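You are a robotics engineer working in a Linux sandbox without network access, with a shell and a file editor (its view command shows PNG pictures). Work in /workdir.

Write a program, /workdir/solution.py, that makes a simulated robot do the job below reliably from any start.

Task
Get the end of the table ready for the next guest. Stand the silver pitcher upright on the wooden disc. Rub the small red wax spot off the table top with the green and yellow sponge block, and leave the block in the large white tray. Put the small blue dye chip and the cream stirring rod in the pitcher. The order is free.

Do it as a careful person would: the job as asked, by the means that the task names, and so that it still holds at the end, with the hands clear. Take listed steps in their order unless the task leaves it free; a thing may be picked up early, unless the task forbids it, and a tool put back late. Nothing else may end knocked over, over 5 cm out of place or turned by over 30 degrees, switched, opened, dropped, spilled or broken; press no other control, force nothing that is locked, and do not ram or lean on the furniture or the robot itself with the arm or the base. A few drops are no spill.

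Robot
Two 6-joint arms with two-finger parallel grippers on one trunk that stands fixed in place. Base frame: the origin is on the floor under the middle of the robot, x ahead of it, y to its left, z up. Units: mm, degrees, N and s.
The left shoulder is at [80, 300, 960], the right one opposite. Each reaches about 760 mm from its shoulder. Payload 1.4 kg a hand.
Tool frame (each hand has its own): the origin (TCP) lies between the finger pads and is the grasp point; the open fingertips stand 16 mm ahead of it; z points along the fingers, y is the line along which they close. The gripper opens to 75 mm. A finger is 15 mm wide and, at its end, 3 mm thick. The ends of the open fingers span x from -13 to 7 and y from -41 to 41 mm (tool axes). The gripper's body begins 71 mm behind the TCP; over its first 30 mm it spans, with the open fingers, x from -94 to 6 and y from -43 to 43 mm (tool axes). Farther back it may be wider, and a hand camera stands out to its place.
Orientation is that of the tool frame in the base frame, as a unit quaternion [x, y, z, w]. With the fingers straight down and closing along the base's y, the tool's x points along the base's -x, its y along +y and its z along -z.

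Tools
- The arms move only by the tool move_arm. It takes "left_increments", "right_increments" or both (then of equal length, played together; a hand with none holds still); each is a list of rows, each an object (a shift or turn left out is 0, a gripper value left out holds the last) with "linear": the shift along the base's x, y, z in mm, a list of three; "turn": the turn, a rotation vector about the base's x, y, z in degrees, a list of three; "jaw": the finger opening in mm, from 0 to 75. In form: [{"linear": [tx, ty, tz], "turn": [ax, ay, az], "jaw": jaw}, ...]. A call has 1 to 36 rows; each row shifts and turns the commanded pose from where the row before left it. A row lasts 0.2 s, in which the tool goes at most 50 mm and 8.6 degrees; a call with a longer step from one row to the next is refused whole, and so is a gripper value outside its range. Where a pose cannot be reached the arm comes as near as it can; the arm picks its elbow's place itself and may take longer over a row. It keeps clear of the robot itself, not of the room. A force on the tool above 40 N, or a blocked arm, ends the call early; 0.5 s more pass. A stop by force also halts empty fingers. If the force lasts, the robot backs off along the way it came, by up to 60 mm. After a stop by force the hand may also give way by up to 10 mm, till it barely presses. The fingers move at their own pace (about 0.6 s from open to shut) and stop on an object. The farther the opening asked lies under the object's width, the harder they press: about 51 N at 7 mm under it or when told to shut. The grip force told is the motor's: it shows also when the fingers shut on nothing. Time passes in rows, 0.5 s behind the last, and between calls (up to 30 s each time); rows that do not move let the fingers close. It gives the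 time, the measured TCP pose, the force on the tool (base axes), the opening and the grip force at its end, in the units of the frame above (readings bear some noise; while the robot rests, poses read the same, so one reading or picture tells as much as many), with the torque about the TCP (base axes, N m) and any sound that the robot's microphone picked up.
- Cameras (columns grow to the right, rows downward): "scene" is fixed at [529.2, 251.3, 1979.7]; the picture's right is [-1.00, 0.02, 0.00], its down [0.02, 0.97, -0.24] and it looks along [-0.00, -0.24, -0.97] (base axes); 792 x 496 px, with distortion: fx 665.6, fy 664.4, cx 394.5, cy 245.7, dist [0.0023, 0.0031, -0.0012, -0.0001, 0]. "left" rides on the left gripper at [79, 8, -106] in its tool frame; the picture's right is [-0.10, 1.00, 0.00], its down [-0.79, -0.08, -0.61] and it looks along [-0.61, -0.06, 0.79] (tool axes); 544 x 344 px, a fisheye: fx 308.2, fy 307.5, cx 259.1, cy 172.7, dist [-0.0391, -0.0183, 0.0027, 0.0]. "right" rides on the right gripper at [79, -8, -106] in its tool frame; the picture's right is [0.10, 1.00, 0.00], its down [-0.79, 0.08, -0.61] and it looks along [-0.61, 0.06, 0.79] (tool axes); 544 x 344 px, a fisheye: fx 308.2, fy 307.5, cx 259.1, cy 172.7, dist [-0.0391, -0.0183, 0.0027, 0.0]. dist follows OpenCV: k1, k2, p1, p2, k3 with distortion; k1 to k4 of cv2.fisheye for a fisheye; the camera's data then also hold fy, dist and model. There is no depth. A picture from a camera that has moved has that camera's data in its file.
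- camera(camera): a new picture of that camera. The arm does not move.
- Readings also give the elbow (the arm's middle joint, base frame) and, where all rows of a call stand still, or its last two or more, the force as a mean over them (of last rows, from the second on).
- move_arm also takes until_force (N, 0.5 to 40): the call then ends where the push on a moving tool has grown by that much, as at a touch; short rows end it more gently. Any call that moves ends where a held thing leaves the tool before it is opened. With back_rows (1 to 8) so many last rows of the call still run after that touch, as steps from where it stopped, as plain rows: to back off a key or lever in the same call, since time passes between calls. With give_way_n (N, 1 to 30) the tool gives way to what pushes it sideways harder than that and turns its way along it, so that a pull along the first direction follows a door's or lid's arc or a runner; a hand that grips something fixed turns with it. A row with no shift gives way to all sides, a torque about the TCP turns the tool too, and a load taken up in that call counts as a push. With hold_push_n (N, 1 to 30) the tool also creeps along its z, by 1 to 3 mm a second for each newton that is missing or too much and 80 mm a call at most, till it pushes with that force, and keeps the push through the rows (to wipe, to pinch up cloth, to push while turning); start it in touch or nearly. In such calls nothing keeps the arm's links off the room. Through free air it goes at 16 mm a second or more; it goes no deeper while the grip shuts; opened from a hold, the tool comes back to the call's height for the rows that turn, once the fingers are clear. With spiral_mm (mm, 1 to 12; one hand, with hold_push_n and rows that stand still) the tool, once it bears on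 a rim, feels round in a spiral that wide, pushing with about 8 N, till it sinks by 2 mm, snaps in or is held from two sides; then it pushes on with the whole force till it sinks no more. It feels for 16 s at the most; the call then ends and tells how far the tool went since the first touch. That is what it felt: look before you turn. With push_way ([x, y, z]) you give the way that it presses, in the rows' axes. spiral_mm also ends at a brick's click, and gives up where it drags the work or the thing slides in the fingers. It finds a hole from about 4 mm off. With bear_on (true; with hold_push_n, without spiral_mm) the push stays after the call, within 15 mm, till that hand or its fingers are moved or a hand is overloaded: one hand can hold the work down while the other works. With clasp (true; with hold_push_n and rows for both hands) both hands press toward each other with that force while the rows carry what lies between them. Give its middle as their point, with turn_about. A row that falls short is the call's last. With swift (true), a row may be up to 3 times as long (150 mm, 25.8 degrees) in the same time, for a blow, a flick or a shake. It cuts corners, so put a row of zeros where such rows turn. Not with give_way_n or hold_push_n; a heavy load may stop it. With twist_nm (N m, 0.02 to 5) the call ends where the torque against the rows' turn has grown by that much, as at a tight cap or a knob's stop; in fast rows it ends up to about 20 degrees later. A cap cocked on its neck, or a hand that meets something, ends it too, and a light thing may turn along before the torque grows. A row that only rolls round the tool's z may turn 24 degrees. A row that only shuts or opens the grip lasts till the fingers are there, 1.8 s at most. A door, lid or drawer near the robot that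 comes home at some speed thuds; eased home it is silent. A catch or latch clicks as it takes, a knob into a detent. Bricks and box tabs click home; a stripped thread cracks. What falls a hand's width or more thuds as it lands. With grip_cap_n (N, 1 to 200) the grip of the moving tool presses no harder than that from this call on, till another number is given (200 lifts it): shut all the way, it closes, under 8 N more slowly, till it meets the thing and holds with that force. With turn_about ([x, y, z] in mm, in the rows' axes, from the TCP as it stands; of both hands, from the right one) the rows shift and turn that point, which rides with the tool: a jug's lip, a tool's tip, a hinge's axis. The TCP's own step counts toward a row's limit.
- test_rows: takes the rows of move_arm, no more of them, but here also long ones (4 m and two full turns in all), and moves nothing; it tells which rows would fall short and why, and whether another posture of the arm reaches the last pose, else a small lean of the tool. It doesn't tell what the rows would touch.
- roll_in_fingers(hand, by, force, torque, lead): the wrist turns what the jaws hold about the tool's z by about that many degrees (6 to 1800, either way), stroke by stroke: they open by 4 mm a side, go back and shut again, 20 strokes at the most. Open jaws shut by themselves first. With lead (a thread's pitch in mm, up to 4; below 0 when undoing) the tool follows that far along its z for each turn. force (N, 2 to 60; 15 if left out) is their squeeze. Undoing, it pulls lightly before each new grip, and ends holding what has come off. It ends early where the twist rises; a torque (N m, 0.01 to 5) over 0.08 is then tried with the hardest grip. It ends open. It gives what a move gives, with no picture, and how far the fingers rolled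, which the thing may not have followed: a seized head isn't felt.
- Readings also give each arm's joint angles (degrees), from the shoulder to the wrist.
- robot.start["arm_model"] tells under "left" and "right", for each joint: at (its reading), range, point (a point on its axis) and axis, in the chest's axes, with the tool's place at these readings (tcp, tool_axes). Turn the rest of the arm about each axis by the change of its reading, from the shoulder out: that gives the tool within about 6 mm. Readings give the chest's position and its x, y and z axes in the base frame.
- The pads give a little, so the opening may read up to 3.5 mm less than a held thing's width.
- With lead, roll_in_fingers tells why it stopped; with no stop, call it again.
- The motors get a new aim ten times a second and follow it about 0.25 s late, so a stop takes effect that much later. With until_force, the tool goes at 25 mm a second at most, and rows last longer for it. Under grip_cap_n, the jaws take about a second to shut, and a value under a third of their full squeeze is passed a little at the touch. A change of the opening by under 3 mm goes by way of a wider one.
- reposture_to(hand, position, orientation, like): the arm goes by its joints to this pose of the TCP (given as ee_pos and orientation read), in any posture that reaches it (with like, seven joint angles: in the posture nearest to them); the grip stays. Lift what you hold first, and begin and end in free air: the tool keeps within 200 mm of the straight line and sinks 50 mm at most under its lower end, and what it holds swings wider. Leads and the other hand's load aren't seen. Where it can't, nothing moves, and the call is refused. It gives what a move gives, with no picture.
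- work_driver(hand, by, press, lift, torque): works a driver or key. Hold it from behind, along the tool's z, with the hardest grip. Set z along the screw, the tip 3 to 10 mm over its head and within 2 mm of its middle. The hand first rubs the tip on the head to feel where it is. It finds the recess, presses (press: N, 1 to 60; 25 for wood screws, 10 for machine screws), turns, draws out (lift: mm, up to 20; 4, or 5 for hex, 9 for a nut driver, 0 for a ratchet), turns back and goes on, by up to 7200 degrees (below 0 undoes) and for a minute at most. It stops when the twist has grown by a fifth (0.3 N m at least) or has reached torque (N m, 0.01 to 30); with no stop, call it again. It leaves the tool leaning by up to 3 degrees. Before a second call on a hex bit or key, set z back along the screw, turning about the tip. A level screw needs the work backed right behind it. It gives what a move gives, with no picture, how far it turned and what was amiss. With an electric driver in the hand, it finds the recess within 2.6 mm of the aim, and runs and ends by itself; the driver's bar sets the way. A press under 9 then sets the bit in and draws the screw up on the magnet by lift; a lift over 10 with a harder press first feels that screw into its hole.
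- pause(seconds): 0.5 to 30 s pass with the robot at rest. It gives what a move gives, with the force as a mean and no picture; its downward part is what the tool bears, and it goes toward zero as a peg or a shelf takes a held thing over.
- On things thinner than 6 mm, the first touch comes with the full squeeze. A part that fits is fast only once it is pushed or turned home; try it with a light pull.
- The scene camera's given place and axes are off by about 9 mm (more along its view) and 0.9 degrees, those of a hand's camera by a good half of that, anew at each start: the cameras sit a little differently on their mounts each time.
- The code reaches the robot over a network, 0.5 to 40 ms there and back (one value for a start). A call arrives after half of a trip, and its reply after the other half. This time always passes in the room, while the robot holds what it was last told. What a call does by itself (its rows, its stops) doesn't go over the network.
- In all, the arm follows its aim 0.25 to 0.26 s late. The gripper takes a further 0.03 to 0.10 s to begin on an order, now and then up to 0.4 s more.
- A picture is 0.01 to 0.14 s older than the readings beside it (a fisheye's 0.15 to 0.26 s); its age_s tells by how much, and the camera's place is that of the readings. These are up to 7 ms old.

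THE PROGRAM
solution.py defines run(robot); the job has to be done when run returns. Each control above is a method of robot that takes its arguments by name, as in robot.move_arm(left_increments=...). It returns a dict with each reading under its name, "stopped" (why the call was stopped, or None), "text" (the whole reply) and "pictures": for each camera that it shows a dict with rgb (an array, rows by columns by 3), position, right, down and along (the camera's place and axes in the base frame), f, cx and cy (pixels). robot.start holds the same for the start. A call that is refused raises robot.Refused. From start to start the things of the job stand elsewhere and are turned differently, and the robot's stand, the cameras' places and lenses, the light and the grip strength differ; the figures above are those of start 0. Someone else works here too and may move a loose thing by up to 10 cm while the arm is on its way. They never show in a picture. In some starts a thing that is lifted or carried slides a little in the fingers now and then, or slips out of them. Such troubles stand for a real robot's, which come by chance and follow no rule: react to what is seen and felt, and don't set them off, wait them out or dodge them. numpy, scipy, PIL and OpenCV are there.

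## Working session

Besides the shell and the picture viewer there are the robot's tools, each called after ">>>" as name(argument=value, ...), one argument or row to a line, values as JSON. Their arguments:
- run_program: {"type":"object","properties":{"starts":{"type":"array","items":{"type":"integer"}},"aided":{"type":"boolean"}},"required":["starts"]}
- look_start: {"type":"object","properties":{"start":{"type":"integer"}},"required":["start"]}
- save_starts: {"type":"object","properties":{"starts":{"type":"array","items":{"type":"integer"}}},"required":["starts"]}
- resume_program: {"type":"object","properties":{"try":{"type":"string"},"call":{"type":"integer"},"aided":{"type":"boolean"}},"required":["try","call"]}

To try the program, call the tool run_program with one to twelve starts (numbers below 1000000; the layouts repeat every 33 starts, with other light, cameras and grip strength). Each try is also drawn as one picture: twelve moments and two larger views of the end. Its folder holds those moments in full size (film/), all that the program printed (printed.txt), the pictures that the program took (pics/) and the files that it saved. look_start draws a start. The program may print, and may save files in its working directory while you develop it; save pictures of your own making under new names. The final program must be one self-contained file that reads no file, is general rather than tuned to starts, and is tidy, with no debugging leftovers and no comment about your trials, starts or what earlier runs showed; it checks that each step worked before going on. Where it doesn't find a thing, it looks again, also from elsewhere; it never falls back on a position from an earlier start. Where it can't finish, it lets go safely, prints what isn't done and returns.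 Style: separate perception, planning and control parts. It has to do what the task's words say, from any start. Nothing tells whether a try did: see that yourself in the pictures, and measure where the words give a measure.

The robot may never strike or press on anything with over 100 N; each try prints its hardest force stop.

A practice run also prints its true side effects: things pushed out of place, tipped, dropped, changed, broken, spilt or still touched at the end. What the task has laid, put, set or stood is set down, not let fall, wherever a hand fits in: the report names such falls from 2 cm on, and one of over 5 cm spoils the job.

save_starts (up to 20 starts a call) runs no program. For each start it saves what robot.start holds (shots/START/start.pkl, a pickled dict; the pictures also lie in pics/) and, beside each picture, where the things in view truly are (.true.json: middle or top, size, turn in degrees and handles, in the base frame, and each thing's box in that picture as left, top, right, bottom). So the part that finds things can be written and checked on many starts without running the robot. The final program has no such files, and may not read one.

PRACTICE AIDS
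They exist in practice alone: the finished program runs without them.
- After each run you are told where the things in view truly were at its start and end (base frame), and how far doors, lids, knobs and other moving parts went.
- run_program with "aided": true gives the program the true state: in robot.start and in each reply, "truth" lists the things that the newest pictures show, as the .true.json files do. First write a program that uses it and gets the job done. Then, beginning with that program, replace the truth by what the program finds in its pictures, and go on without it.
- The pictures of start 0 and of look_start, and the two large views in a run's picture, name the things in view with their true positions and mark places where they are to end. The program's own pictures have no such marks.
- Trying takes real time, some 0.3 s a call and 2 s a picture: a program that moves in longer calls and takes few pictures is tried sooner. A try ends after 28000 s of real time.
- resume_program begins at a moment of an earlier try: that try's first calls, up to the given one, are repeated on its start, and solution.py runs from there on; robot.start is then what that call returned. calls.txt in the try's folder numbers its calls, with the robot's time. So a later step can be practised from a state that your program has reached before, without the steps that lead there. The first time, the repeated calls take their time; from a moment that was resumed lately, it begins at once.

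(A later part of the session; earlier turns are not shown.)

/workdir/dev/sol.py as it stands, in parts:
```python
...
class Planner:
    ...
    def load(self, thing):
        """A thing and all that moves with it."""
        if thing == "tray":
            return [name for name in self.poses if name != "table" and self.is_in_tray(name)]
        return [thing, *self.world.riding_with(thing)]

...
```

View /workdir/view/t.png

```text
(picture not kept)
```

```bash
cd /workdir; cat parts/p3_world.py
```

```text
# What a picture is worth: how far off each group of numbers may be at first (shifts in mm, turns in degrees).
SCENE_SIGMA = (14, 14, 14, 0.7, 0.7, 0.8)
JOINT_SIGMA = (0.6, 2.0, 2.5, 2.5, 1.6, 3.0)
BASE_SIGMA = (4, 4, 2, 0.3, 0.3, 0.3)
MOUNT_SIGMA = (4, 4, 4, 0.4, 0.4, 0.4)
WOBBLE_SIGMA = (1.6, 1.6, 1.6, 0.4, 0.4, 0.4)
SLIDE_SIGMA = (8, 8, 8, 6, 6, 6)
IN_HAND_SIGMA = {"pitcher": (2, 2, 2, 1.5, 1.5, 2), "rod": (3, 3, 3, 4, 4, 4)}
WELL_FITTING = 0.7

# How much of its outline must fit for a thing to be taken as found at a new place: if it is missed at its old
# one, and if it may only be hidden there.
LEAST_SHARE = {"tray": (0.4, 0.6), "pitcher": (0.35, 0.6), "disc": (0.6, 0.8), "sponge": (0.3, 0.5), "chip": (0.3, 0.5),
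               "rod": (0.45, 0.6)}

# The joints' play in degrees, and how far they bend per N m; the links' masses in kg.
JOINT_PLAY = np.array([0.2, 0.1, 0.1, 0.2, 0.2, 0.44])
JOINT_GIVE = np.array([0.0, 0.07, 0.05, 0.9, 1.1, 2.0])
LINK_MASSES = (1.3, 0.9, 0.45, 0.35, 0.6)


def resting(shift, yaw):
    """The uncertainty of a thing that stands on a known level."""
    return shift, shift, 0.3, 0.05, 0.05, yaw


def arm_spheres(hand, joints):
    """Centres and radii of spheres that cover an arm from its shoulder to its wrist."""
    points = arm_chain(hand, joints)[1]
    shares = np.linspace(0, 1, 7)[:, None]
    links = [points[..., None, i, :] * (1 - shares) + points[..., None, i + 1, :] * shares for i in (1, 2)]
    return (np.concatenate(links + [points[..., 3:5, :]], -2),
            np.concatenate([np.full(7, 48.0), np.linspace(60, 40, 7), [42.0, 42.0]]))


class World:
    """What is known of the cameras, the arms and the things; every picture refines all of it."""

    def __init__(self, readings):
        self.belief = Belief()
        self.belief.reset("scene", SCENE_SIGMA)
        for hand in SIDE:
            for group, sigma in (("joints", JOINT_SIGMA), ("base", BASE_SIGMA), ("mount", MOUNT_SIGMA),
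                                 ("wobble", WOBBLE_SIGMA)):
                self.belief.reset((hand, group), sigma)
        self.anchors, self.holders, self.joints = {}, {}, {}
        self.spot = self.wax = self.tray_home = None
        self.handled, self.seen_inside = set(), set()
        self.rubbings, self.slides, self.rubbed_unseen = 0, 0, False
        self.random = np.random.default_rng(0)
        self.play = {hand: np.zeros(6) for hand in SIDE}
        self.read(readings)
        self.gains = {camera: white_balance(picture) for camera, picture in readings["pictures"].items()}
        self.mounts = {hand: inverse(self.told[hand]) @ View(readings["pictures"][hand]).given for hand in SIDE}

    # ---- the arms

    def read(self, readings):
        """Takes in a reply of the robot."""
        self.readings = readings
        self.told = {hand: frame(readings[hand + "_ee_pos"],
                                 Rotation.from_quat(readings[hand + "_orientation"]).as_matrix()) for hand in SIDE}
        for hand in SIDE:
            joints = np.delete(readings[hand + "_joint angles"], 2)
            step = joints - self.joints.get(hand, joints)
            self.joints[hand] = joints
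            self.play[hand] = np.clip(self.play[hand] + step, -JOINT_PLAY, JOINT_PLAY)
            kept = np.exp(-np.abs(step).max() / 25)
            self.belief.fade((hand, "wobble"), kept, WOBBLE_SIGMA)

    def opening(self, hand):
        return self.readings[hand + "_opening"]

    def force(self, hand):
        return np.array(self.readings[hand + "_force"])

    def bending(self, hand, joints):
        """How far the arm's weight and its load bend the joints beyond their readings."""
        tool, points, axes = arm_chain(hand, joints)
        middles = [(points[..., i, :] + points[..., i + 1, :]) / 2 for i in (1, 2, 3, 4)]
        loads = list(zip(LINK_MASSES, middles + [place(tool, np.array([[-40.0, 0, -90]]))[..., 0, :]], range(1, 6)))
        if self.holders.get("pitcher") == hand:
            loads.append((MASSES["pitcher"], (tool @ self.anchors["pitcher"])[..., :3, :] @ [0, 0, 50, 1], 5))
        torque = 0
        for mass, middle, last in loads:
            moment = (np.cross(middle[..., None, :] - points, -9.81e-3 * mass * UP) * axes).sum(-1)
            torque = torque + moment * (np.arange(6) <= last)
        return JOINT_GIVE * torque

    def arm_frame(self, hand, state=None):
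        base = frame(arm_base(hand))
        return base @ nudge(self.belief.get((hand, "base"), state)) @ inverse(base)

    def tool_at(self, hand, joints, state=None):
        """The tool's true pose at some joint readings."""
        true = joints + self.bending(hand, joints) + self.belief.get((hand, "joints"), state)
        return self.arm_frame(hand, state) @ tool_pose(hand, true)

    def rough_joints(self, hand, pose):
        """The joint readings for a true pose of the tool if nothing bent; NaN where it is out of reach."""
        return joints_for(hand, inverse(self.arm_frame(hand)) @ pose) - self.belief.get((hand, "joints"))

    def joints_to(self, hand, pose):
        """The joint readings at which the tool truly has a pose."""
        joints = self.rough_joints(hand, pose)
        return joints - self.bending(hand, joints)

    def tool(self, hand, state=None):
        """The tool's true pose now."""
        return self.tool_at(hand, self.joints[hand] - self.play[hand], state) @ \
            nudge(self.belief.get((hand, "wobble"), state))

    # ---- the things

    def pose(self, thing, state=None):
        """Where a thing, or a hand's tool, is."""
        if thing in SIDE:
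            return self.tool(thing, state)
        pose = self.anchors[thing] @ nudge(self.belief.get(thing, state))
        return self.pose(self.holders[thing], state) @ pose if thing in self.holders else pose

    def poses(self):
        return {thing: self.pose(thing) for thing in self.anchors}

    def put(self, thing, pose, sigma, holder=None):
        """Starts a thing's estimate anew, standing somewhere or riding with a hand or another thing."""
        self.forget(thing)
        self.anchors[thing] = inverse(self.pose(holder)) @ pose if holder else pose
        self.belief.reset(thing, sigma)
        if holder:
            self.holders[thing] = holder

    def forget(self, thing):
        self.anchors.pop(thing, None)
        self.holders.pop(thing, None)

    def let_go(self, thing, sigma):
        """Takes a thing to stand upright on whatever is under it."""
        pose = self.pose(thing)
        self.put(thing, standing(*pose[:2, 3], self.support_z(pose[:3, 3]), yaw_of(pose)), sigma)

    def held(self, hand):
        return next((thing for thing, holder in self.holders.items() if holder == hand), None)

    def riding_with(self, carrier):
        """All the things that move with a hand or a thing."""
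        riders = [thing for thing, holder in self.holders.items() if holder == carrier]
        return riders + [thing for rider in riders for thing in self.riding_with(rider)]

    def support_z(self, point):
        """The height of what a thing would stand on at a place."""
        if "tray" in self.anchors and in_tray(self.pose("tray"), point):
            return TABLE_Z + TRAY_FLOOR
        if "disc" in self.anchors and np.linalg.norm(point[:2] - self.pose("disc")[:2, 3]) < DISC_RADIUS:
            return TABLE_Z + DISC_HEIGHT
        return TABLE_Z

    # ---- the pictures

    def camera_pose(self, camera, view, state=None):
        if camera == "scene":
            return view.given @ nudge(self.belief.get("scene", state))
        return self.tool(camera, state) @ self.mounts[camera] @ nudge(self.belief.get((camera, "mount"), state))

    def view(self, camera, picture):
        """A picture placed by the present estimate, with the robot marked in it."""
        view = View(picture, self.gains[camera])
        view.camera, view.support = camera, {}
        view.pose = self.camera_pose(camera, view)
        for hand in SIDE if camera == "scene" else [camera]:
            tool, margin = self.tool(hand), 4
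            for side in (1, -1):
                points = finger_points(self.opening(hand), side)
                view.hide(place(tool, points[points[:, 2] >= -10]), margin - 1)
                view.hide(place(tool, points[points[:, 2] <= -10]), margin)
            view.hide(place(tool, box((-94, 6), (-62, 62), (-62, -70))), margin)
            if camera == "scene":
                view.hide(place(tool, np.vstack([PALM, MOTORS])), margin)
                view.hide(place(tool, CAMERA_ARM), margin)
                centres, radii = arm_spheres(hand, self.joints[hand])
                discs = centres[:, None] + radii[:, None, None] * circle(1.0, 0, 12)
                for pair in zip(discs, discs[1:]):
                    view.hide(np.vstack(pair), margin)
        if camera != "scene":
            view.hidden[int(0.885 * len(view.hidden)):] = 1
            view.hidden[view.rgb.max(2) < 4] = 1
        return view

    def relative_poses(self, view, names, state=None):
        """Where some things or hands are in a camera's frame."""
        to_camera = inverse(self.camera_pose(view.camera, view, state))
        return {name: to_camera @ self.pose(name, state) for name in set(names)}

    def fit(self, view, expected, state, reach):
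        """Fits the belief to edges that are sought ever closer to the outlines expected of a state."""
        def misfits(states):
            relative = self.relative_poses(view, [e.thing for e in edges], states)
            return np.concatenate([e.misfit(relative[e.thing]) for e in edges], -1)

        for share in (1, 0.6, 0.35, 0.2, 0):
            view.pose = self.camera_pose(view.camera, view, state)
            edges = [outline.seek(int(max(3, share * reach[outline.thing]))) for outline in expected(state)]
            if not sum(len(e.points) for e in edges):
                break
            state, covariance = self.belief.solve(misfits, state, np.concatenate([e.width for e in edges]),
                                                  np.concatenate([e.weight for e in edges]))
        else:
            self.belief.mean, self.belief.covariance = state, covariance
        view.pose = self.camera_pose(view.camera, view)

    def fit_mount(self, hand, picture):
        """Finds how a hand's camera sits on its mount, from the open fingers in its picture."""
        view = self.view(hand, picture)
        for reach in (28, 10):
            self.fit(view, lambda state: [finger_outline(view, hand, self.tool(hand, state))], self.belief.mean,
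                     {hand: reach})

    def fit_things(self, view, things):
        """Fits the belief to the outlines of some things."""
        def expected(state):
            return outlines(view, {thing: self.pose(thing, state) for thing in self.anchors}, things)

        def score(states):
            relative = self.relative_poses(view, [o.thing for o in first], states)
            return sum(o.likeness(relative[o.thing]) for o in first)

        view.pose = self.camera_pose(view.camera, view)
        first, state = expected(self.belief.mean), self.belief.mean
        doubt = {thing: self.doubt_in_pixels(view, thing) for thing in things}
        if first and max(doubt[o.thing] for o in first) > 12:
            state = self.belief.most_likely(score, self.random)
        self.fit(view, expected, state, {thing: min(doubt[thing], 16) for thing in things})
        view.support = self.support(view)

    def is_tracked(self, thing):
        """Glass, a squeezed sponge, and what is half hidden in the fingers or the pitcher show no sure outline."""
        if thing in self.holders:
            return self.holders[thing] in SIDE and thing in ("pitcher", "rod")
        return thing != "jar"

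    def track(self, view):
        """Refines the belief by a picture; view.support tells how much of each outline was found."""
        things = [thing for thing in self.anchors if self.is_tracked(thing)]
        for thing in things:
            creep = (0.5, 0.5, 0, 0, 0, 0.1 if thing in ("table", "tray") else 0.5)
            self.belief.loosen(thing, np.divide(SLIDE_SIGMA, 7) if thing in self.holders else creep)
        before = self.belief.mean, self.belief.covariance
        self.fit_things(view, things)
        if view.camera in SIDE and self.agreement(view) < 0.5:
            self.belief.mean, self.belief.covariance = before[0], before[1].copy()
            self.belief.loosen((view.camera, "wobble"), np.multiply(WOBBLE_SIGMA, 4))
            self.fit_things(view, things)
        present = [thing for thing in things if not self.is_absent(view, thing)]
        if present != things or self.agreement(view) < 0.55:
            self.belief.mean, self.belief.covariance = before
            self.fit_things(view, present)
        if self.held(view.camera) in things:
            self.refit(view, self.held(view.camera))
        if "pitcher" in self.holders and self.fitting_share(view, "pitcher") < WELL_FITTING:
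            self.search_hand(view, "pitcher")
        return view

    def doubt_in_pixels(self, view, thing):
        """How far from its expected place in a picture a thing's outline may show."""
        corners = np.vstack(list(PIECES[thing].values())) if thing != "table" else box((0, 300), (-200, 200), (0,))
        corners = corners[np.linspace(0, len(corners) - 1, 8).astype(int)]
        ahead = unit(place(self.pose(thing), corners) - view.position) @ view.pose[:3, 2] > 0.5
        spread = self.belief.spread(lambda state: view.lens(place(self.relative_poses(view, [thing], state)[thing],
                                                                  corners)))
        return max(6, 3 * np.median(spread.max(1)[ahead])) if ahead.any() else 6

    def support(self, view):
        """For each thing: how many points of its outline fit the picture, and how many should show."""
        counts, relative = {}, self.relative_poses(view, self.anchors)
        for outline in outlines(view, self.poses(), self.anchors):
            fitting = np.abs(outline.seek(4).misfit(relative[outline.thing])) < 1 + 1.5 * outline.noise
            counts[outline.thing] = counts.get(outline.thing, 0) + np.array([fitting.sum(), outline.expected])
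        return counts

    def agreement(self, view):
        """How much of the outlines of the standing things fits a picture."""
        counts = [count for thing, count in view.support.items() if thing not in self.holders]
        fitting, expected = sum(counts, np.array([5, 5]))
        return fitting / expected

    @staticmethod
    def fitting_share(view, thing):
        fitting, expected = view.support.get(thing, (0, 0))
        return fitting / (expected + 2)

    @staticmethod
    def is_absent(view, thing):
        fitting, expected = view.support.get(thing, (0, 0))
        return expected >= 8 and fitting < 0.35 * expected

    @staticmethod
    def is_present(view, thing):
        fitting, expected = view.support.get(thing, (0, 0))
        return fitting >= 8 and fitting >= 0.5 * expected

    def find(self, view, thing):
        """Where a search of a whole picture finds a thing, or None."""
        if thing == "table":
            return find_table(view)
        if thing == "jar":
            return find_jar(view, self.pose("tray")) if "tray" in self.anchors else None
        if thing == "disc":
            return self.find_free_disc(view)
        if thing in ("tray", "rod"):
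            return (find_tray if thing == "tray" else find_rod)(view, self.pose("table"))
        finder = {"pitcher": find_pitcher, "sponge": find_sponge, "chip": find_chip}[thing]
        return finder(view, self.pose("table"), self.support_z)

    def find_free_disc(self, view):
        """The disc, unless it is under the pitcher, where a shadow could be taken for it."""
        covers = [thing for thing in ("pitcher", "sponge") if thing in self.anchors]
        view = view.without(place(self.pose(thing), piece) for thing in covers for piece in PIECES[thing].values())
        found = find_disc(view, self.pose("table"))
        under = found is not None and "pitcher" in covers and flat_distance(found, self.pose("pitcher")) < 50
        return None if under else found

    def start_anew(self, view, thing, found):
        """Starts a thing's estimate from where a search has found it in a picture."""
        if thing == "jar":
            return self.put(thing, found, resting(4, 1), "tray")
        if thing == "tray" and thing in self.anchors and abs(wrap(yaw_of(found) - yaw_of(self.pose(thing)))) > 90:
            found = found @ standing(0, 0, 0, 180)
        self.put(thing, found, resting(200, 60))
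        ends = np.array([[-1, 0, 0], [1, 0, 0]]) * {"table": 250, "tray": 180, "chip": 20}.get(thing, 80)
        pixels = view.pixels(place(found, ends))
        width = np.full(4, 6 * view.focal[0] / np.linalg.norm(found[:3, 3] - view.position))

        def misfits(states):
            return (view.lens(place(self.relative_poses(view, [thing], states)[thing], ends)) - pixels).reshape(-1, 4)

        self.belief.mean, self.belief.covariance = self.belief.solve(misfits, self.belief.mean, width, 1.0)

    def fits_better(self, view, thing, change, least):
        """Changes a thing's estimate and fits it to a picture; undoes both unless so much of its outline then fits."""
        saved = copy.deepcopy((self.belief, self.anchors, self.holders, view.pose, view.support))
        change()
        self.fit_things(view, [thing])
        if self.fitting_share(view, thing) > least:
            return True
        self.belief, self.anchors, self.holders, view.pose, view.support = saved
        return False

    def refit(self, view, thing):
        """Follows a thing that has shifted a little, on the table or in the fingers."""
        share, sigma = self.fitting_share(view, thing), SLIDE_SIGMA if thing in self.holders else (12, 12, 0, 0, 0, 12)
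        if thing in view.support and share < WELL_FITTING:
            self.fits_better(view, thing, lambda: self.belief.loosen(thing, sigma), max(share + 0.2, 0.5))

    def search_hand(self, view, thing):
        """Finds a load anew that has swivelled between the fingers; the hand's own camera also shows slides."""
        def likeliest(turns, slides, count):
            found = []
            for turned in frame(axes=turns) @ held:
                tried = tool @ slides @ turned
                scores = sum((outline.likeness(inverse(view.pose) @ tried) for outline in
                              outlines(view, {**poses, thing: tool @ turned}, [thing])), np.zeros(len(tried)))
                found.append((scores.max(), tried[np.argmax(scores)]))
            return [pose for _, pose in sorted(found, key=lambda pair: -pair[0])[:count]]

        hand, poses = self.holders[thing], self.poses()
        if view.camera != hand and view.support.get(thing, (0, 0))[1] < 20:
            return
        tool = self.tool(hand)
        held = inverse(tool) @ poses[thing]
        guesses = likeliest(from_rotvec(np.arange(-30, 31, 2)[:, None] * held[:3, 2]), np.eye(4)[None], 1)
        if view.camera == hand:
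            steps = np.arange(-24, 25, 3)
            guesses += likeliest(turn(1, np.arange(-48, 49, 4)), frame(box(steps, [0], steps)), 3)
        for pose in guesses:
            self.fits_better(view, thing, lambda: self.put(thing, pose, IN_HAND_SIGMA[thing], hand),
                             max(self.fitting_share(view, thing) + 0.15, 0.55))

    def search(self, view, thing, within=np.inf):
        """Searches a tracked picture for a thing, and takes the place found if its outline fits better there.

        Tells whether the picture shows the thing at all."""
        found, share = self.find(view, thing), self.fitting_share(view, thing)
        known, told_by_shape = thing in self.anchors, thing in ("pitcher", "disc", "rod")
        apart = flat_distance(found, self.pose(thing)) if known and found is not None else 0
        if found is None or apart > within:
            return self.is_present(view, thing)
        if thing == "jar" or not (known or told_by_shape):
            self.start_anew(view, thing, found)
            return True
        if share > 0.8 and thing not in self.holders:
            return True
        vacated = not known or self.is_absent(view, thing) and thing not in self.holders
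        least = max(share + 0.1, LEAST_SHARE[thing][not vacated])
        return self.fits_better(view, thing, lambda: self.start_anew(view, thing, found), least) or \
            known and apart < 15 and not told_by_shape or self.is_present(view, thing)

    def search_pitcher(self, view, thing):
        """Whether a picture shows the chip or the rod inside the pitcher; if so, it is taken to be there."""
        if "pitcher" not in self.anchors or thing not in self.handled & {"chip", "rod"}:
            return False
        found = (find_leaning_rod if thing == "rod" else find_sunken_chip)(view, self.pose("pitcher"))
        if found is not None:
            self.put(thing, found, resting(3, 3), "pitcher")
            self.seen_inside.add(thing)
        return found is not None

    def locate(self, view, thing):
        """Searches the pitcher for a thing that may have got into it, and else the whole picture."""
        lies_free = thing not in self.holders and self.is_present(view, thing)
        return not lies_free and self.search_pitcher(view, thing) or self.search(view, thing)

    def has_wax(self):
        return self.wax is not None and len(self.wax) > 0

    def check_wax(self, view):
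        """Finds the wax spot; once it is known, finds what is left of it whenever a picture shows all of its place."""
        table = self.pose("table")
        if self.spot is None:
            found = find_wax(view, table)
            self.spot = self.wax = None if found is None else place(inverse(table), found)
            return
        spot, poses = place(table, self.spot), self.poses()
        around = np.vstack([spot, 1.3 * spot - 0.3 * spot.mean(0)])
        if unobstructed(view, around, ("table", "table"), poses).mean() > 0.98:
            left = [patch for patch in red_patches(view, table, spot.mean(0))
                    if unobstructed(view, patch, ("table", "table"), poses).mean() > 0.5]
            self.wax = place(inverse(table), max(left, key=len, default=np.zeros((0, 3))))
            self.rubbed_unseen = False
```

```bash
cd /workdir; grep -n -i "rod" parts/p0_base.py parts/p1_see.py parts/p2_fit.py parts/p4_space.py; cat parts/p2_fit.py; cat dev/t_sup.py | head -40
```

```text
parts/p0_base.py:4:stirring rod go into the pitcher, and the pitcher is stood on the wooden disc.
parts/p0_base.py:200:    return np.array(list(itertools.product(xs, ys, zs)), float)
parts/p0_base.py:203:def rod_axis(xs):
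parts/p0_base.py:204:    return np.array([[x, 0, ROD_AXIS_Z + ROD_SLOPE * x] for x in xs])
parts/p0_base.py:207:def leaning_rod(tip_x, gap):
parts/p0_base.py:208:    """The rod in the pitcher's frame, with its thin end on the floor and its knob a gap above the rim at +x."""
parts/p0_base.py:209:    tip = np.stack(np.broadcast_arrays(tip_x, 0, 3 + ROD_THIN + gap / 2), -1)
parts/p0_base.py:211:    rise = np.arctan2(to_rim[..., 2], to_rim[..., 0]) + np.arcsin((ROD_THICK + gap) / np.linalg.norm(to_rim, axis=-1))
parts/p0_base.py:212:    return frame(tip, turn(1, -np.degrees(rise - ROD_SLOPE))) @ frame(-rod_axis([-ROD_HALF + ROD_THIN])[0])
parts/p0_base.py:215:def rod_piece(radius, start, end):
parts/p0_base.py:216:    return np.vstack([circle(radius, x, 12)[:, [2, 0, 1]] + [0, 0, ROD_AXIS_Z + ROD_SLOPE * x] for x in (start, end)])
parts/p0_base.py:220:# edge with x along its length; x points to the pitcher's handle and to the rod's thick end.
parts/p0_base.py:228:ROD_HALF, ROD_NECK, ROD_THIN, ROD_THICK, ROD_AXIS_Z, ROD_SLOPE = 90.0, 33.0, 4.0, 8.0, 7.0, 0.033
parts/p0_base.py:249:    "rod": {"shaft": rod_piece(ROD_THIN, -ROD_HALF, ROD_NECK), "knob": rod_piece(ROD_THICK, ROD_NECK, ROD_HALF)},
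parts/p1_see.py:282:def find_rod(view, table):
parts/p1_see.py:283:    top = TopView(view, TABLE_Z + ROD_AXIS_Z, 2.5, *window(table))
parts/p1_see.py:285:    x = np.linspace(-ROD_HALF + 5, ROD_HALF - 5, 16)
parts/p1_see.py:286:    radius = np.where(x > ROD_NECK, ROD_THICK, ROD_THIN)
parts/p1_see.py:299:    return slide_rod(view, standing(x0, y0, TABLE_Z, yaw)) if score > 0.4 else None
parts/p1_see.py:302:def slide_rod(view, pose):
parts/p1_see.py:303:    """Settles where along its line the rod lies, and which end is the thick one."""
parts/p1_see.py:306:    inside = (np.abs(x) < ROD_HALF) & (np.abs(y) < np.where(x > ROD_NECK, ROD_THICK, ROD_THIN))
parts/p1_see.py:307:    shaft = place(pose, np.array([[v, 0, ROD_AXIS_Z] for v in range(-40, 41, 5)], float))
parts/p1_see.py:311:    points = np.stack([x.ravel(), y.ravel(), np.full(x.size, ROD_AXIS_Z)], 1)
parts/p1_see.py:319:def find_leaning_rod(view, pitcher):
parts/p1_see.py:320:    """The rod in the pitcher, where it shows as a warm stripe against the grey inside."""
parts/p1_see.py:324:    poses = pitcher @ turned @ leaning_rod(tip_x, 0)
parts/p1_see.py:325:    xs = np.arange(-70, ROD_HALF, 5.0)
parts/p1_see.py:326:    axis = place(poses, rod_axis(xs))
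parts/p1_see.py:327:    across = unit(np.cross(poses[:, None, :3, 0], axis - view.position)) * np.where(xs > ROD_NECK, 13, 9)[:, None]
parts/p4_space.py:32:    if thing == "rod":
parts/p4_space.py:33:        tip, neck, end = rod_axis([-ROD_HALF + ROD_THIN, ROD_NECK + ROD_THICK, ROD_HALF - ROD_THICK])
parts/p4_space.py:34:        return np.minimum(segment_distance(points, tip, neck) - ROD_THIN,
parts/p4_space.py:35:                          segment_distance(points, neck, end) - ROD_THICK)
parts/p4_space.py:64:ROD_STATIONS = np.linspace(-ROD_HALF + ROD_THIN, ROD_HALF - ROD_THICK, 36)
parts/p4_space.py:73:    "rod": padded(rod_axis(ROD_STATIONS), np.where(ROD_STATIONS > ROD_NECK, ROD_THICK, ROD_THIN)),
parts/p4_space.py:79:          "chip": 20, "rod": 92, "wax": WAX_RADIUS}
parts/p4_space.py:177:        up, inward, lean, late, early = np.array(list(itertools.product(


# ======================================================================================
# Perception: outlines, and the joint estimate of cameras, arms and things
# ======================================================================================

# The cues of which one is higher on each piece than beside it, with the least step that counts as its edge.
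# The pitcher's body mirrors what is around it, so any step in its cues counts.
EDGE_CUES = {"table": {"wood": 0.035}, "tray": {"pale": 0.035}, "body": {"light": 0.12, "wood": 0.03},
             "grip": {"dark": 0.06}, "bar": {"dark": 0.06}, "disc": {"light": 0.04, "wood": 0.025},
             "scourer": {"green": 0.05}, "chip": {"blue": 0.08}, "shaft": {"cream": 0.02, "wood": 0.04},
             "knob": {"cream": 0.02, "wood": 0.04}, "fingers": {"dark": 0.08}}
SHAPE_DOUBT = {"table": 2.5, "tray": 1.5, "pitcher": 1.0, "sponge": 1.2}

# The open right gripper's outline as its own camera sees it, in the tool's frame; the left is its mirror.
FINGER_OUTLINE = [
    [[6, -61.7, -66.5], [6, -61.9, -53.8], [6, -53.3, -30.5], [6, -45.3, -10.6], [6, -41.8, 9.6]],
    [[-8.1, -37.8, 13.2], [-17.3, -38.3, 6.3], [-45.8, -40.5, -22.0]],
    [[4.7, -23.9, -62.0], [3.6, -6.0, -62.0]],
    [[-16.7, 4.0, -62.0], [-16.4, 22.0, -62.0]],
    [[-56.7, 42.0, -35.6], [-34.8, 40.0, -10.7], [-7.2, 37.8, 13.6]],
    [[6, 40.5, 12.1], [6, 45.0, -9.3], [6, 53.6, -29.9], [6, 62.9, -53.0]],
    [[6, 62.0, -59.8], [6, 40.0, -74.6]],
]


def subdivide(view, pose, chain, spacing=7.0):
    """Points along a chain of corners, some pixels apart in the picture, and the chain's direction there."""
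    chain = np.asarray(chain, float)
    chain = chain[np.append(True, np.abs(np.diff(chain, axis=0)).sum(1) > 0)]
    share = np.linspace(0, 1, 200 if len(chain) < 8 else 24, endpoint=False)[None, :, None]
    sides = np.diff(chain, axis=0)[:, None]
    dense = (chain[:-1, None] + share * sides).reshape(-1, 3)
    direction = unit(sides + 0 * share).reshape(-1, 3)
    steps = np.linalg.norm(np.diff(view.pixels(place(pose, dense)), axis=0), axis=1)
    run = np.cumsum(np.minimum(steps, 3 * spacing))
    index = np.searchsorted(run, np.arange(spacing / 2, run[-1], spacing))
    return dense[index], direction[index]


def silhouette(view, pose, corners):
    """The corners of a convex piece that form its outline in a picture, in order and closed."""
    rays = place(pose, corners) - view.position
    ahead = unit(unit(rays).mean(0))
    depth = rays @ ahead
    if depth.min() < 10 or ahead @ view.pose[:3, 2] < 0.2:
        return None
    right = unit(np.cross(ahead, [0.1, 0.9, 0.3]))
    flat = np.stack([rays @ right, rays @ np.cross(ahead, right)], 1) / depth[:, None]
    order = cv2.convexHull((flat * 1000).astype(np.float32), clockwise=False, returnPoints=False)[:, 0]
    return corners[np.append(order, order[0])]


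def outline_points(view, pose, thing, piece):
    """Points on a piece's outline, in the thing's frame, with their outward normals in the picture."""
    if piece == "table":
        half, (x, y, _) = TABLE_WIDTH / 2, place(inverse(pose), view.position[None])[0]
        right, near, left = -TABLE_THICKNESS * np.array([y < -half, x < 0, y > half])
        chain = [[800, -half, right], [0, -half, right], [0, -half, near], [0, half, near], [0, half, left],
                 [800, half, left]]
    elif piece == "disc":
        chain = circle(DISC_RADIUS, DISC_HEIGHT)[-np.arange(49) % 48]
    else:
        chain = silhouette(view, pose, PIECES[thing][piece])
        if chain is None:
            return np.zeros((0, 3)), np.zeros((0, 2))
    size = np.ptp(view.pixels(place(pose, np.array(chain, float))), axis=0).max()
    points, direction = subdivide(view, pose, chain, np.clip(size / 12, 2.0, 8.0))
    return points, picture_normals(view, pose, points, direction)


def picture_normals(view, pose, points, direction):
    tangent = unit(view.pixels(place(pose, points + 0.1 * direction)) - view.pixels(place(pose, points)))
    return tangent[:, ::-1] * [1, -1]


FACES = {(thing, piece): np.unique(ConvexHull(corners, qhull_options="QJ").equations.round(2), axis=0)
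         for thing, pieces in PIECES.items() if thing != "table" for piece, corners in pieces.items()}


def behind(view, points, pose, faces, margin=3.0):
    """Which points a convex piece hides from the camera, or nearly so."""
    start = place(inverse(pose), points) @ faces[:, :3].T + faces[:, 3] - margin
    end = place(inverse(pose), view.position[None]) @ faces[:, :3].T + faces[:, 3] - margin
    crossing = start / (start - end + 1e-9)
    enter = np.where(start > 0, np.where(end > 0, np.inf, crossing), 0).max(1)
    leave = np.where((start <= 0) & (end > 0), crossing, 1).min(1)
    return enter < leave


def unobstructed(view, points, owner, poses):
    """Which points of a piece are in the picture, and hidden neither by the robot nor by other pieces."""
    clear = view.shows(points) & (unit(points - view.position) @ view.pose[:3, 2] > 0.5)
    for (thing, piece), faces in FACES.items():
        if thing not in poses or (thing, piece) == owner or (piece, owner[1]) == ("foam", "scourer"):
            continue
        hidden = behind(view, points, poses[thing], faces)
        if thing == "tray" and owner[0] != "table":
            rays = view.position - points
            at_rim = points + rays * np.maximum((TABLE_Z + TRAY_HEIGHT + 3 - points[:, 2:]) / rays[:, 2:], 0)
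            hidden &= ~(in_tray(poses[thing], points, 5) & in_tray(poses[thing], at_rim, 8))
        clear &= ~hidden
    return clear


def edge_strength(piece, drop):
    """How many times the least step the cues fall off outward; drop tells that for one cue."""
    steps = np.array([drop(cue) / least for cue, least in EDGE_CUES[piece].items()])
    return np.linalg.norm(steps, axis=0) if piece == "body" else steps.max(0)


def find_edges(view, pixels, normals, piece, reach):
    """How far along each normal the piece's edge lies, in pixels; NaN where none shows."""
    steps = np.arange(-reach - 2, reach + 2.1, 0.5)
    line = pixels[:, None] + steps[:, None] * normals[:, None]
    along = normals[:, None, ::-1] * [1.5, -1.5]

    def drop(name):
        profile = sum(view.sample(view.cues[name], line + k * along) for k in (-1, 0, 1)) / 3
        return (profile[:, :-8] + 2 * profile[:, 2:-6] - 2 * profile[:, 6:-2] - profile[:, 8:]) / 3

    response = edge_strength(piece, drop)
    if piece != "fingers":
        covered = view.sample(view.hidden, line, outside=1)
        response *= cv2.dilate(covered, np.ones((1, 9), np.uint8))[:, 4:-4] == 0
    steps = steps[4:-4]
    best = np.argmax(response * np.exp(-0.5 * (steps / (0.8 * reach)) ** 2), axis=1).clip(2, len(steps) - 3)
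    rows = np.arange(len(best))
    best = (best - 1 + np.argmax([response[rows, best + k] for k in (-1, 0, 1)], axis=0))
    before, peak, after = (response[rows, best + k] for k in (-1, 0, 1))
    fine = np.clip(0.25 * (before - after) / np.minimum(before - 2 * peak + after, -1e-9), -0.5, 0.5)
    return np.where((peak > 1) & (peak >= before) & (peak >= after), steps[best] + fine, np.nan)


class Outline:
    """Points on the part of a piece's outline that should show in a picture, and the edges found near them."""

    def __init__(self, view, pose, thing, piece, points, normals):
        self.view, self.thing, self.piece, self.points, self.normals = view, thing, piece, points, normals
        self.expected = len(points)
        self.pixels = view.pixels(place(pose, points))
        pixels_per_mm = view.focal[0] / np.linalg.norm(place(pose, points) - view.position, axis=1)
        self.noise = np.hypot(0.6, SHAPE_DOUBT.get(thing, 0.8) * pixels_per_mm)

    def likeness(self, relative):
        """How well the outline lies on edges, for poses of the thing in the camera's frame."""
        def drop(cue):
            image = cv2.GaussianBlur(self.view.cues[cue], (0, 0), 2.0)
            inner, outer = (self.view.sample(image, pixels + step * self.normals) for step in (-4, 4))
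            return inner - outer

        pixels = self.view.lens(place(relative, self.points))
        return np.clip(edge_strength(self.piece, drop) / 2, 0, 1).mean(-1) * np.sqrt(self.expected)

    def seek(self, reach):
        """Keeps the points that have an edge within reach, in pixels."""
        offsets = find_edges(self.view, self.pixels, self.normals, self.piece, reach)
        found = np.isfinite(offsets)
        self.points, self.normals, self.noise = self.points[found], self.normals[found], self.noise[found]
        self.targets = self.pixels[found] + offsets[found, None] * self.normals
        self.width = np.hypot(self.noise, (reach - 3) / 3)
        self.weight = np.full(found.sum(), min(0.5, 8 / max(1, found.sum())))
        return self

    def misfit(self, relative):
        """Distances from the edges in pixels, for poses of the thing in the camera's frame."""
        return ((self.view.lens(place(relative, self.points)) - self.targets) * self.normals).sum(-1)


def outlines(view, poses, things):
    """The outlines that the pieces of some things should have in a picture."""
    found = []
    for thing, piece in ((thing, piece) for thing in things for piece in PIECES[thing] if piece in EDGE_CUES):
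        points, normals = outline_points(view, poses[thing], thing, piece)
        clear = unobstructed(view, place(poses[thing], points), (thing, piece), poses) if len(points) else []
        if np.sum(clear) >= 3:
            found.append(Outline(view, poses[thing], thing, piece, points[clear], normals[clear]))
    return found


def finger_outline(view, hand, tool):
    """The outline of a hand's open fingers in the picture of its own camera."""
    chains = [np.array(c, float) if hand == "right" else np.multiply(c, [1, -1, 1])[::-1] for c in FINGER_OUTLINE]
    points, direction = (np.vstack(part) for part in zip(*(subdivide(view, tool, chain, 8) for chain in chains)))
    return Outline(view, tool, hand, "fingers", points, picture_normals(view, tool, points, direction))


class Belief:
    """A Gaussian estimate of named groups of numbers."""

    def __init__(self):
        self.slots, self.mean, self.covariance = {}, np.zeros(0), np.zeros((0, 0))

    def reset(self, name, sigma):
        """Starts a group anew at zero, unrelated to the others."""
        if name not in self.slots:
            self.slots[name] = slice(len(self.mean), len(self.mean) + len(sigma))
            self.mean = np.pad(self.mean, (0, len(sigma)))
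            self.covariance = np.pad(self.covariance, (0, len(sigma)))
        slot = self.slots[name]
        self.mean[slot] = self.covariance[slot] = self.covariance[:, slot] = 0
        self.covariance[slot, slot] = np.diag(np.square(sigma))

    def loosen(self, name, sigma):
        self.covariance[self.slots[name], self.slots[name]] += np.diag(np.square(sigma))

    def fade(self, name, kept, sigma):
        """Lets a group drift toward zero with the given spread, keeping a share of what was known."""
        slot = self.slots[name]
        self.mean[slot] *= kept
        self.covariance[slot] *= kept
        self.covariance[:, slot] *= kept
        self.loosen(name, np.multiply(sigma, np.sqrt(1 - kept ** 2)))

    def get(self, name, state=None):
        return (self.mean if state is None else state)[..., self.slots[name]]

    @staticmethod
    def linearise(function, state):
        """A function's values at a state, and their slopes along each of the state's numbers."""
        values = function(state + 1e-3 * np.vstack([np.zeros(len(state)), np.eye(len(state))]))
        return values[0], (values[1:] - values[0]) / 1e-3

    def spread(self, function):
        """The standard deviations of a function's values."""
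        slopes = self.linearise(function, self.mean)[1]
        return np.sqrt(np.einsum("i...,ij,j...->...", slopes, self.covariance, slopes, optimize=True))

    def most_likely(self, score, random):
        """A state that scores well, found by drawing from the belief and then ever closer to the best draw."""
        best, root = self.mean, np.linalg.cholesky(self.covariance)
        whitened = np.zeros(len(best))
        for scale, count in ((1.3, 1200), (0.5, 400), (0.25, 300)):
            draws = whitened + scale * random.standard_normal((count, len(best))) * (np.arange(count) > 0)[:, None]
            states = self.mean + draws @ root.T
            index = np.argmax(score(states))
            best, whitened = states[index], draws[index]
        return best

    def solve(self, misfits, start, width, weights):
        """The robust fit of this belief and some measurements: (mean, covariance)."""
        state, prior = start.copy(), np.linalg.inv(self.covariance)
        for _ in range(4):
            error, slopes = self.linearise(misfits, state)
            weight = weights / width ** 2 / (1 + (error / (1.5 * width)) ** 2) ** 2
            information = prior + (slopes * weight) @ slopes.T
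            state += np.linalg.solve(information, prior @ (self.mean - state) - slopes @ (weight * error))
        return state, np.linalg.inv(information)


def nudge(values):
    """The small change of frame that six numbers stand for: a shift and a rotation vector."""
    return frame(values[..., :3], from_rotvec(values[..., 3:]))
from dbg import *
import glob,collections,sol
from rec import KEY,MID
def load(f):
    W,c,p,T=pickle.load(open(f,'rb'))
    if not hasattr(W,'gains'): W.gains=collections.defaultdict(lambda:1.0)
    return W,c,p,T
if __name__=='__main__':
  fs=sorted(glob.glob('/workdir/runs/01[23]*/w*.pkl'))[::9]
  for dl,dw,lip in eval(sys.argv[1]):
    PIECES['tray']['tray']=np.vstack([ring(TRAY_LENGTH+dl,TRAY_WIDTH+dw,30,40),ring(TRAY_LENGTH+dl,TRAY_WIDTH+dw,30,40-lip),ring(TRAY_LENGTH-34,TRAY_WIDTH-34,15,1)])
    tot=collections.defaultdict(lambda:np.zeros(2))
    for f in fs:
        W,c,p,T=load(f)
        if 'tray' not in W.anchors or 'tray' in W.holders: continue
        v=W.view(c,p);W.belief.loosen('tray',(3,3,0,0,0,.3));W.fit_things(v,[t for t in W.anchors if W.is_tracked(t)])
        tot[c=='scene']+=v.support.get('tray',(0,0))
    print(dl,dw,lip,{k:round(a/b,3) for k,(a,b) in tot.items()},flush=True)
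```

```bash
cd /workdir; python3 - <<'E'
import json,glob
s=set()
for f in sorted(glob.glob('shots/*/pics/*scene*.true.json'))[:60]:
    for t in json.load(open(f)) if isinstance(json.load(open(f)),list) else json.load(open(f))['things']:
        if 'rod' in t['name']: s.add(str(t.get('size')))
print(s);print(t)
E
sed -n 150,276p parts/p0_base.py
```

```text
{'[16.0, 16.0, 180.0]'}
{'name': 'stirring rod', 'centre': [447.0, 257.0, 907.0], 'size': [16.0, 16.0, 180.0], 'yaw': 180.0, 'tilt': 88, 'foot_top_z': [895.0, 919.0], 'box': [302, 125, 332, 210]}
    return frame(wrist + axes @ WRIST_TO_TCP, axes), points, spin


def tool_pose(hand, joints):
    return arm_chain(hand, joints)[0]


def joints_for(hand, pose):
    """The elbow-up joint angles that put the tool at a pose; NaN where it is too far away."""
    s, axes = SIDE[hand], pose[..., :3, :3]
    wrist = pose[..., :3, 3] - axes @ WRIST_TO_TCP - arm_base(hand)
    yaw = heading(wrist)
    m = turn(2, -yaw) @ axes @ FINGERS_DOWN
    pitch = np.arctan2(m[..., 0, 2], m[..., 2, 2])
    swing = np.degrees(np.arcsin(np.clip(-m[..., 1, 2], -1, 1)))
    roll = np.degrees(np.arctan2(m[..., 1, 0], m[..., 1, 1]))
    out = np.hypot(wrist[..., 0], wrist[..., 1]) - 20.0 + WRIST_DROP * np.sin(pitch)
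    up = wrist[..., 2] + WRIST_DROP * np.cos(pitch)
    a, b = np.linalg.norm(UPPER_ARM), np.linalg.norm(FOREARM)
    cosine = (out ** 2 + up ** 2 - a * a - b * b) / (2 * a * b)
    bend = np.arccos(np.where(np.abs(cosine) <= 1, cosine, np.nan))
    shoulder = np.degrees(np.arctan2(out, up) - np.arctan2(b * np.sin(bend), a + b * np.cos(bend)))
    elbow = np.degrees(bend) + STRAIGHT_ELBOW
    return np.stack([-s * yaw, shoulder, elbow, np.degrees(pitch) - shoulder - elbow + 180,
                     90 + s * swing, s * roll], -1)


def aimed_tool(hand, position, pitch, roll=0.0, swing=0.0):
    """A tool pose whose fingers lean outward, away from the arm's base, by pitch."""
    position = np.asarray(position, float)
    axes = turn(2, heading(position - arm_base(hand))) @ turn(1, -np.asarray(pitch)) @ turn(0, swing)
    return frame(position, axes @ turn(2, roll) @ FINGERS_DOWN)


def ring(length, width, corner, z, count=4):
    """The outline of a rounded rectangle at a height, anticlockwise."""
    points = []
    for quarter, (sx, sy) in enumerate([(1, 1), (-1, 1), (-1, -1), (1, -1)]):
        for angle in (quarter + np.linspace(0, 1, count)) * np.pi / 2:
            points.append([sx * (length / 2 - corner) + corner * np.cos(angle),
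                           sy * (width / 2 - corner) + corner * np.sin(angle), z])
    return np.array(points)


def circle(radius, z, count=48):
    angle = np.arange(count) * 2 * np.pi / count
    return np.stack([radius * np.cos(angle), radius * np.sin(angle), np.full(count, float(z))], 1)


def box(xs, ys, zs):
    return np.array(list(itertools.product(xs, ys, zs)), float)


def rod_axis(xs):
    return np.array([[x, 0, ROD_AXIS_Z + ROD_SLOPE * x] for x in xs])


def leaning_rod(tip_x, gap):
    """The rod in the pitcher's frame, with its thin end on the floor and its knob a gap above the rim at +x."""
    tip = np.stack(np.broadcast_arrays(tip_x, 0, 3 + ROD_THIN + gap / 2), -1)
    to_rim = np.array([PITCHER_RADIUS, 0, PITCHER_HEIGHT]) - tip
    rise = np.arctan2(to_rim[..., 2], to_rim[..., 0]) + np.arcsin((ROD_THICK + gap) / np.linalg.norm(to_rim, axis=-1))
    return frame(tip, turn(1, -np.degrees(rise - ROD_SLOPE))) @ frame(-rod_axis([-ROD_HALF + ROD_THIN])[0])


def rod_piece(radius, start, end):
    return np.vstack([circle(radius, x, 12)[:, [2, 0, 1]] + [0, 0, ROD_AXIS_Z + ROD_SLOPE * x] for x in (start, end)])


# Each thing's frame lies under its middle, on what it stands on.  The table's is the middle of its near
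# edge with x along its length; x points to the pitcher's handle and to the rod's thick end.
TABLE_Z, TABLE_WIDTH, TABLE_LENGTH, TABLE_THICKNESS = 900.0, 576.0, 1600.0, 30.0
TRAY_LENGTH, TRAY_WIDTH, TRAY_HEIGHT, TRAY_FLOOR, TRAY_SLOPE = 422.0, 236.0, 40.0, 4.0, 17.0
PITCHER_RADIUS, PITCHER_LIP, PITCHER_HEIGHT = 59.5, 62.0, 112.0
HANDLE_X, HANDLE_Z, HANDLE_HALF_WIDTH = (106.5, 117.5), (23.0, 100.5), 10.0
DISC_RADIUS, DISC_HEIGHT = 60.0, 14.0
SPONGE_LENGTH, SPONGE_WIDTH, SPONGE_HEIGHT = 90.0, 60.0, 32.0
CHIP_LENGTH, CHIP_WIDTH, CHIP_HEIGHT = 30.0, 20.5, 11.5
ROD_HALF, ROD_NECK, ROD_THIN, ROD_THICK, ROD_AXIS_Z, ROD_SLOPE = 90.0, 33.0, 4.0, 8.0, 7.0, 0.033
JAR_RADIUS, JAR_HEIGHT, WICK_RADIUS, WICK_HEIGHT = 26.0, 50.0, 20.0, 122.0
WAX_RADIUS = 25.0
MASSES = {"tray": 0.6, "pitcher": 0.3, "jar": 0.2}

CHIP_FACE = np.array([[1, 0, 0], [0, 1, 0], [-1, 0, 0], [0, -1, 0]]) * [CHIP_LENGTH / 2, CHIP_WIDTH / 2, 0]

# The convex pieces of each thing, as their corner points.
PIECES = {
    "table": {"table": box((0, TABLE_LENGTH), (-TABLE_WIDTH / 2, TABLE_WIDTH / 2), (0,))},
    "tray": {"tray": np.vstack([ring(TRAY_LENGTH + 3, TRAY_WIDTH + 5, 30, TRAY_HEIGHT),
                                ring(TRAY_LENGTH + 3, TRAY_WIDTH + 5, 30, TRAY_HEIGHT - 4),
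                                ring(TRAY_LENGTH - 2 * TRAY_SLOPE, TRAY_WIDTH - 2 * TRAY_SLOPE, 15, 1)])},
    "pitcher": {"body": np.vstack([circle(PITCHER_RADIUS, 3), circle(PITCHER_LIP, PITCHER_HEIGHT)]),
                "grip": box(HANDLE_X, (-HANDLE_HALF_WIDTH, HANDLE_HALF_WIDTH), HANDLE_Z),
                "bar": box((PITCHER_RADIUS, HANDLE_X[1]), (-HANDLE_HALF_WIDTH, HANDLE_HALF_WIDTH),
                           (HANDLE_Z[1] - 12, HANDLE_Z[1]))},
    "disc": {"disc": np.vstack([circle(DISC_RADIUS, 3), circle(DISC_RADIUS, DISC_HEIGHT)])},
    "sponge": {"scourer": np.vstack([ring(SPONGE_LENGTH + 1, SPONGE_WIDTH + 1, 7, z) for z in (25, SPONGE_HEIGHT)]),
               "foam": np.vstack([ring(SPONGE_LENGTH, SPONGE_WIDTH, 8, z) for z in (0, 25)])},
    "chip": {"chip": np.vstack([CHIP_FACE, CHIP_FACE + [0, 0, CHIP_HEIGHT]])},
    "rod": {"shaft": rod_piece(ROD_THIN, -ROD_HALF, ROD_NECK), "knob": rod_piece(ROD_THICK, ROD_NECK, ROD_HALF)},
    "jar": {"jar": np.vstack([circle(JAR_RADIUS, 0, 16), circle(JAR_RADIUS, JAR_HEIGHT, 16)])},
}

# A finger's sections along the tool's z: how far it reaches toward -x, and how thick it is.
FINGER_Z = np.array([16.0, 8.0, 0.0, -10.0, -20.0, -30.0, -40.0, -50.0, -65.0])
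FINGER_BACK = np.array([-9.0, -15.0, -22.0, -31.0, -40.0, -51.0, -67.0, -96.0, -97.0])
FINGER_THICKNESS = np.array([3.0, 4.5, 6.0, 8.0, 12.0, 16.0, 20.0, 25.0, 26.0])
FINGER_FRONT = 6.0


def finger_points(opening, side):
    """Points on one finger's surface, in the tool's frame."""
    return (FINGER + [0, opening / 2, 0]) * [1, side, 1]


def finger_section(z):
    back, thickness = (np.interp(-z, -FINGER_Z, values) for values in (FINGER_BACK, FINGER_THICKNESS))
    return box(np.linspace(back, FINGER_FRONT, int((FINGER_FRONT - back) / (6 if z > -25 else 11)) + 2),
               (0, thickness), (z,))


FINGER = np.vstack([finger_section(z) for z in (16, 11, 6, 0, -6, -12, -19, -26, -34, -42, -50, -60)])
PALM = np.vstack([box(np.linspace(-94, 6, 9), np.linspace(-43, 43, 8), (-71,)),
                  box(np.linspace(-94, 6, 7), (-43, 43), (-86, -100)), box((-94, 6), (-22, 0, 22), (-86, -100))])
MOTORS = np.vstack([circle(radius, z, 10) + [-44, 0, 0] for radius, z in ((30, -115), (34, -140), (38, -180))])
CAMERA_ARM = np.vstack([box((10, 25, 40, 55), (-8, 8), (-106,)), box((70, 102), (-20, 0, 20), (-114,)),
                        box((86,), (-20, 0, 20), (-98, -130))])
```

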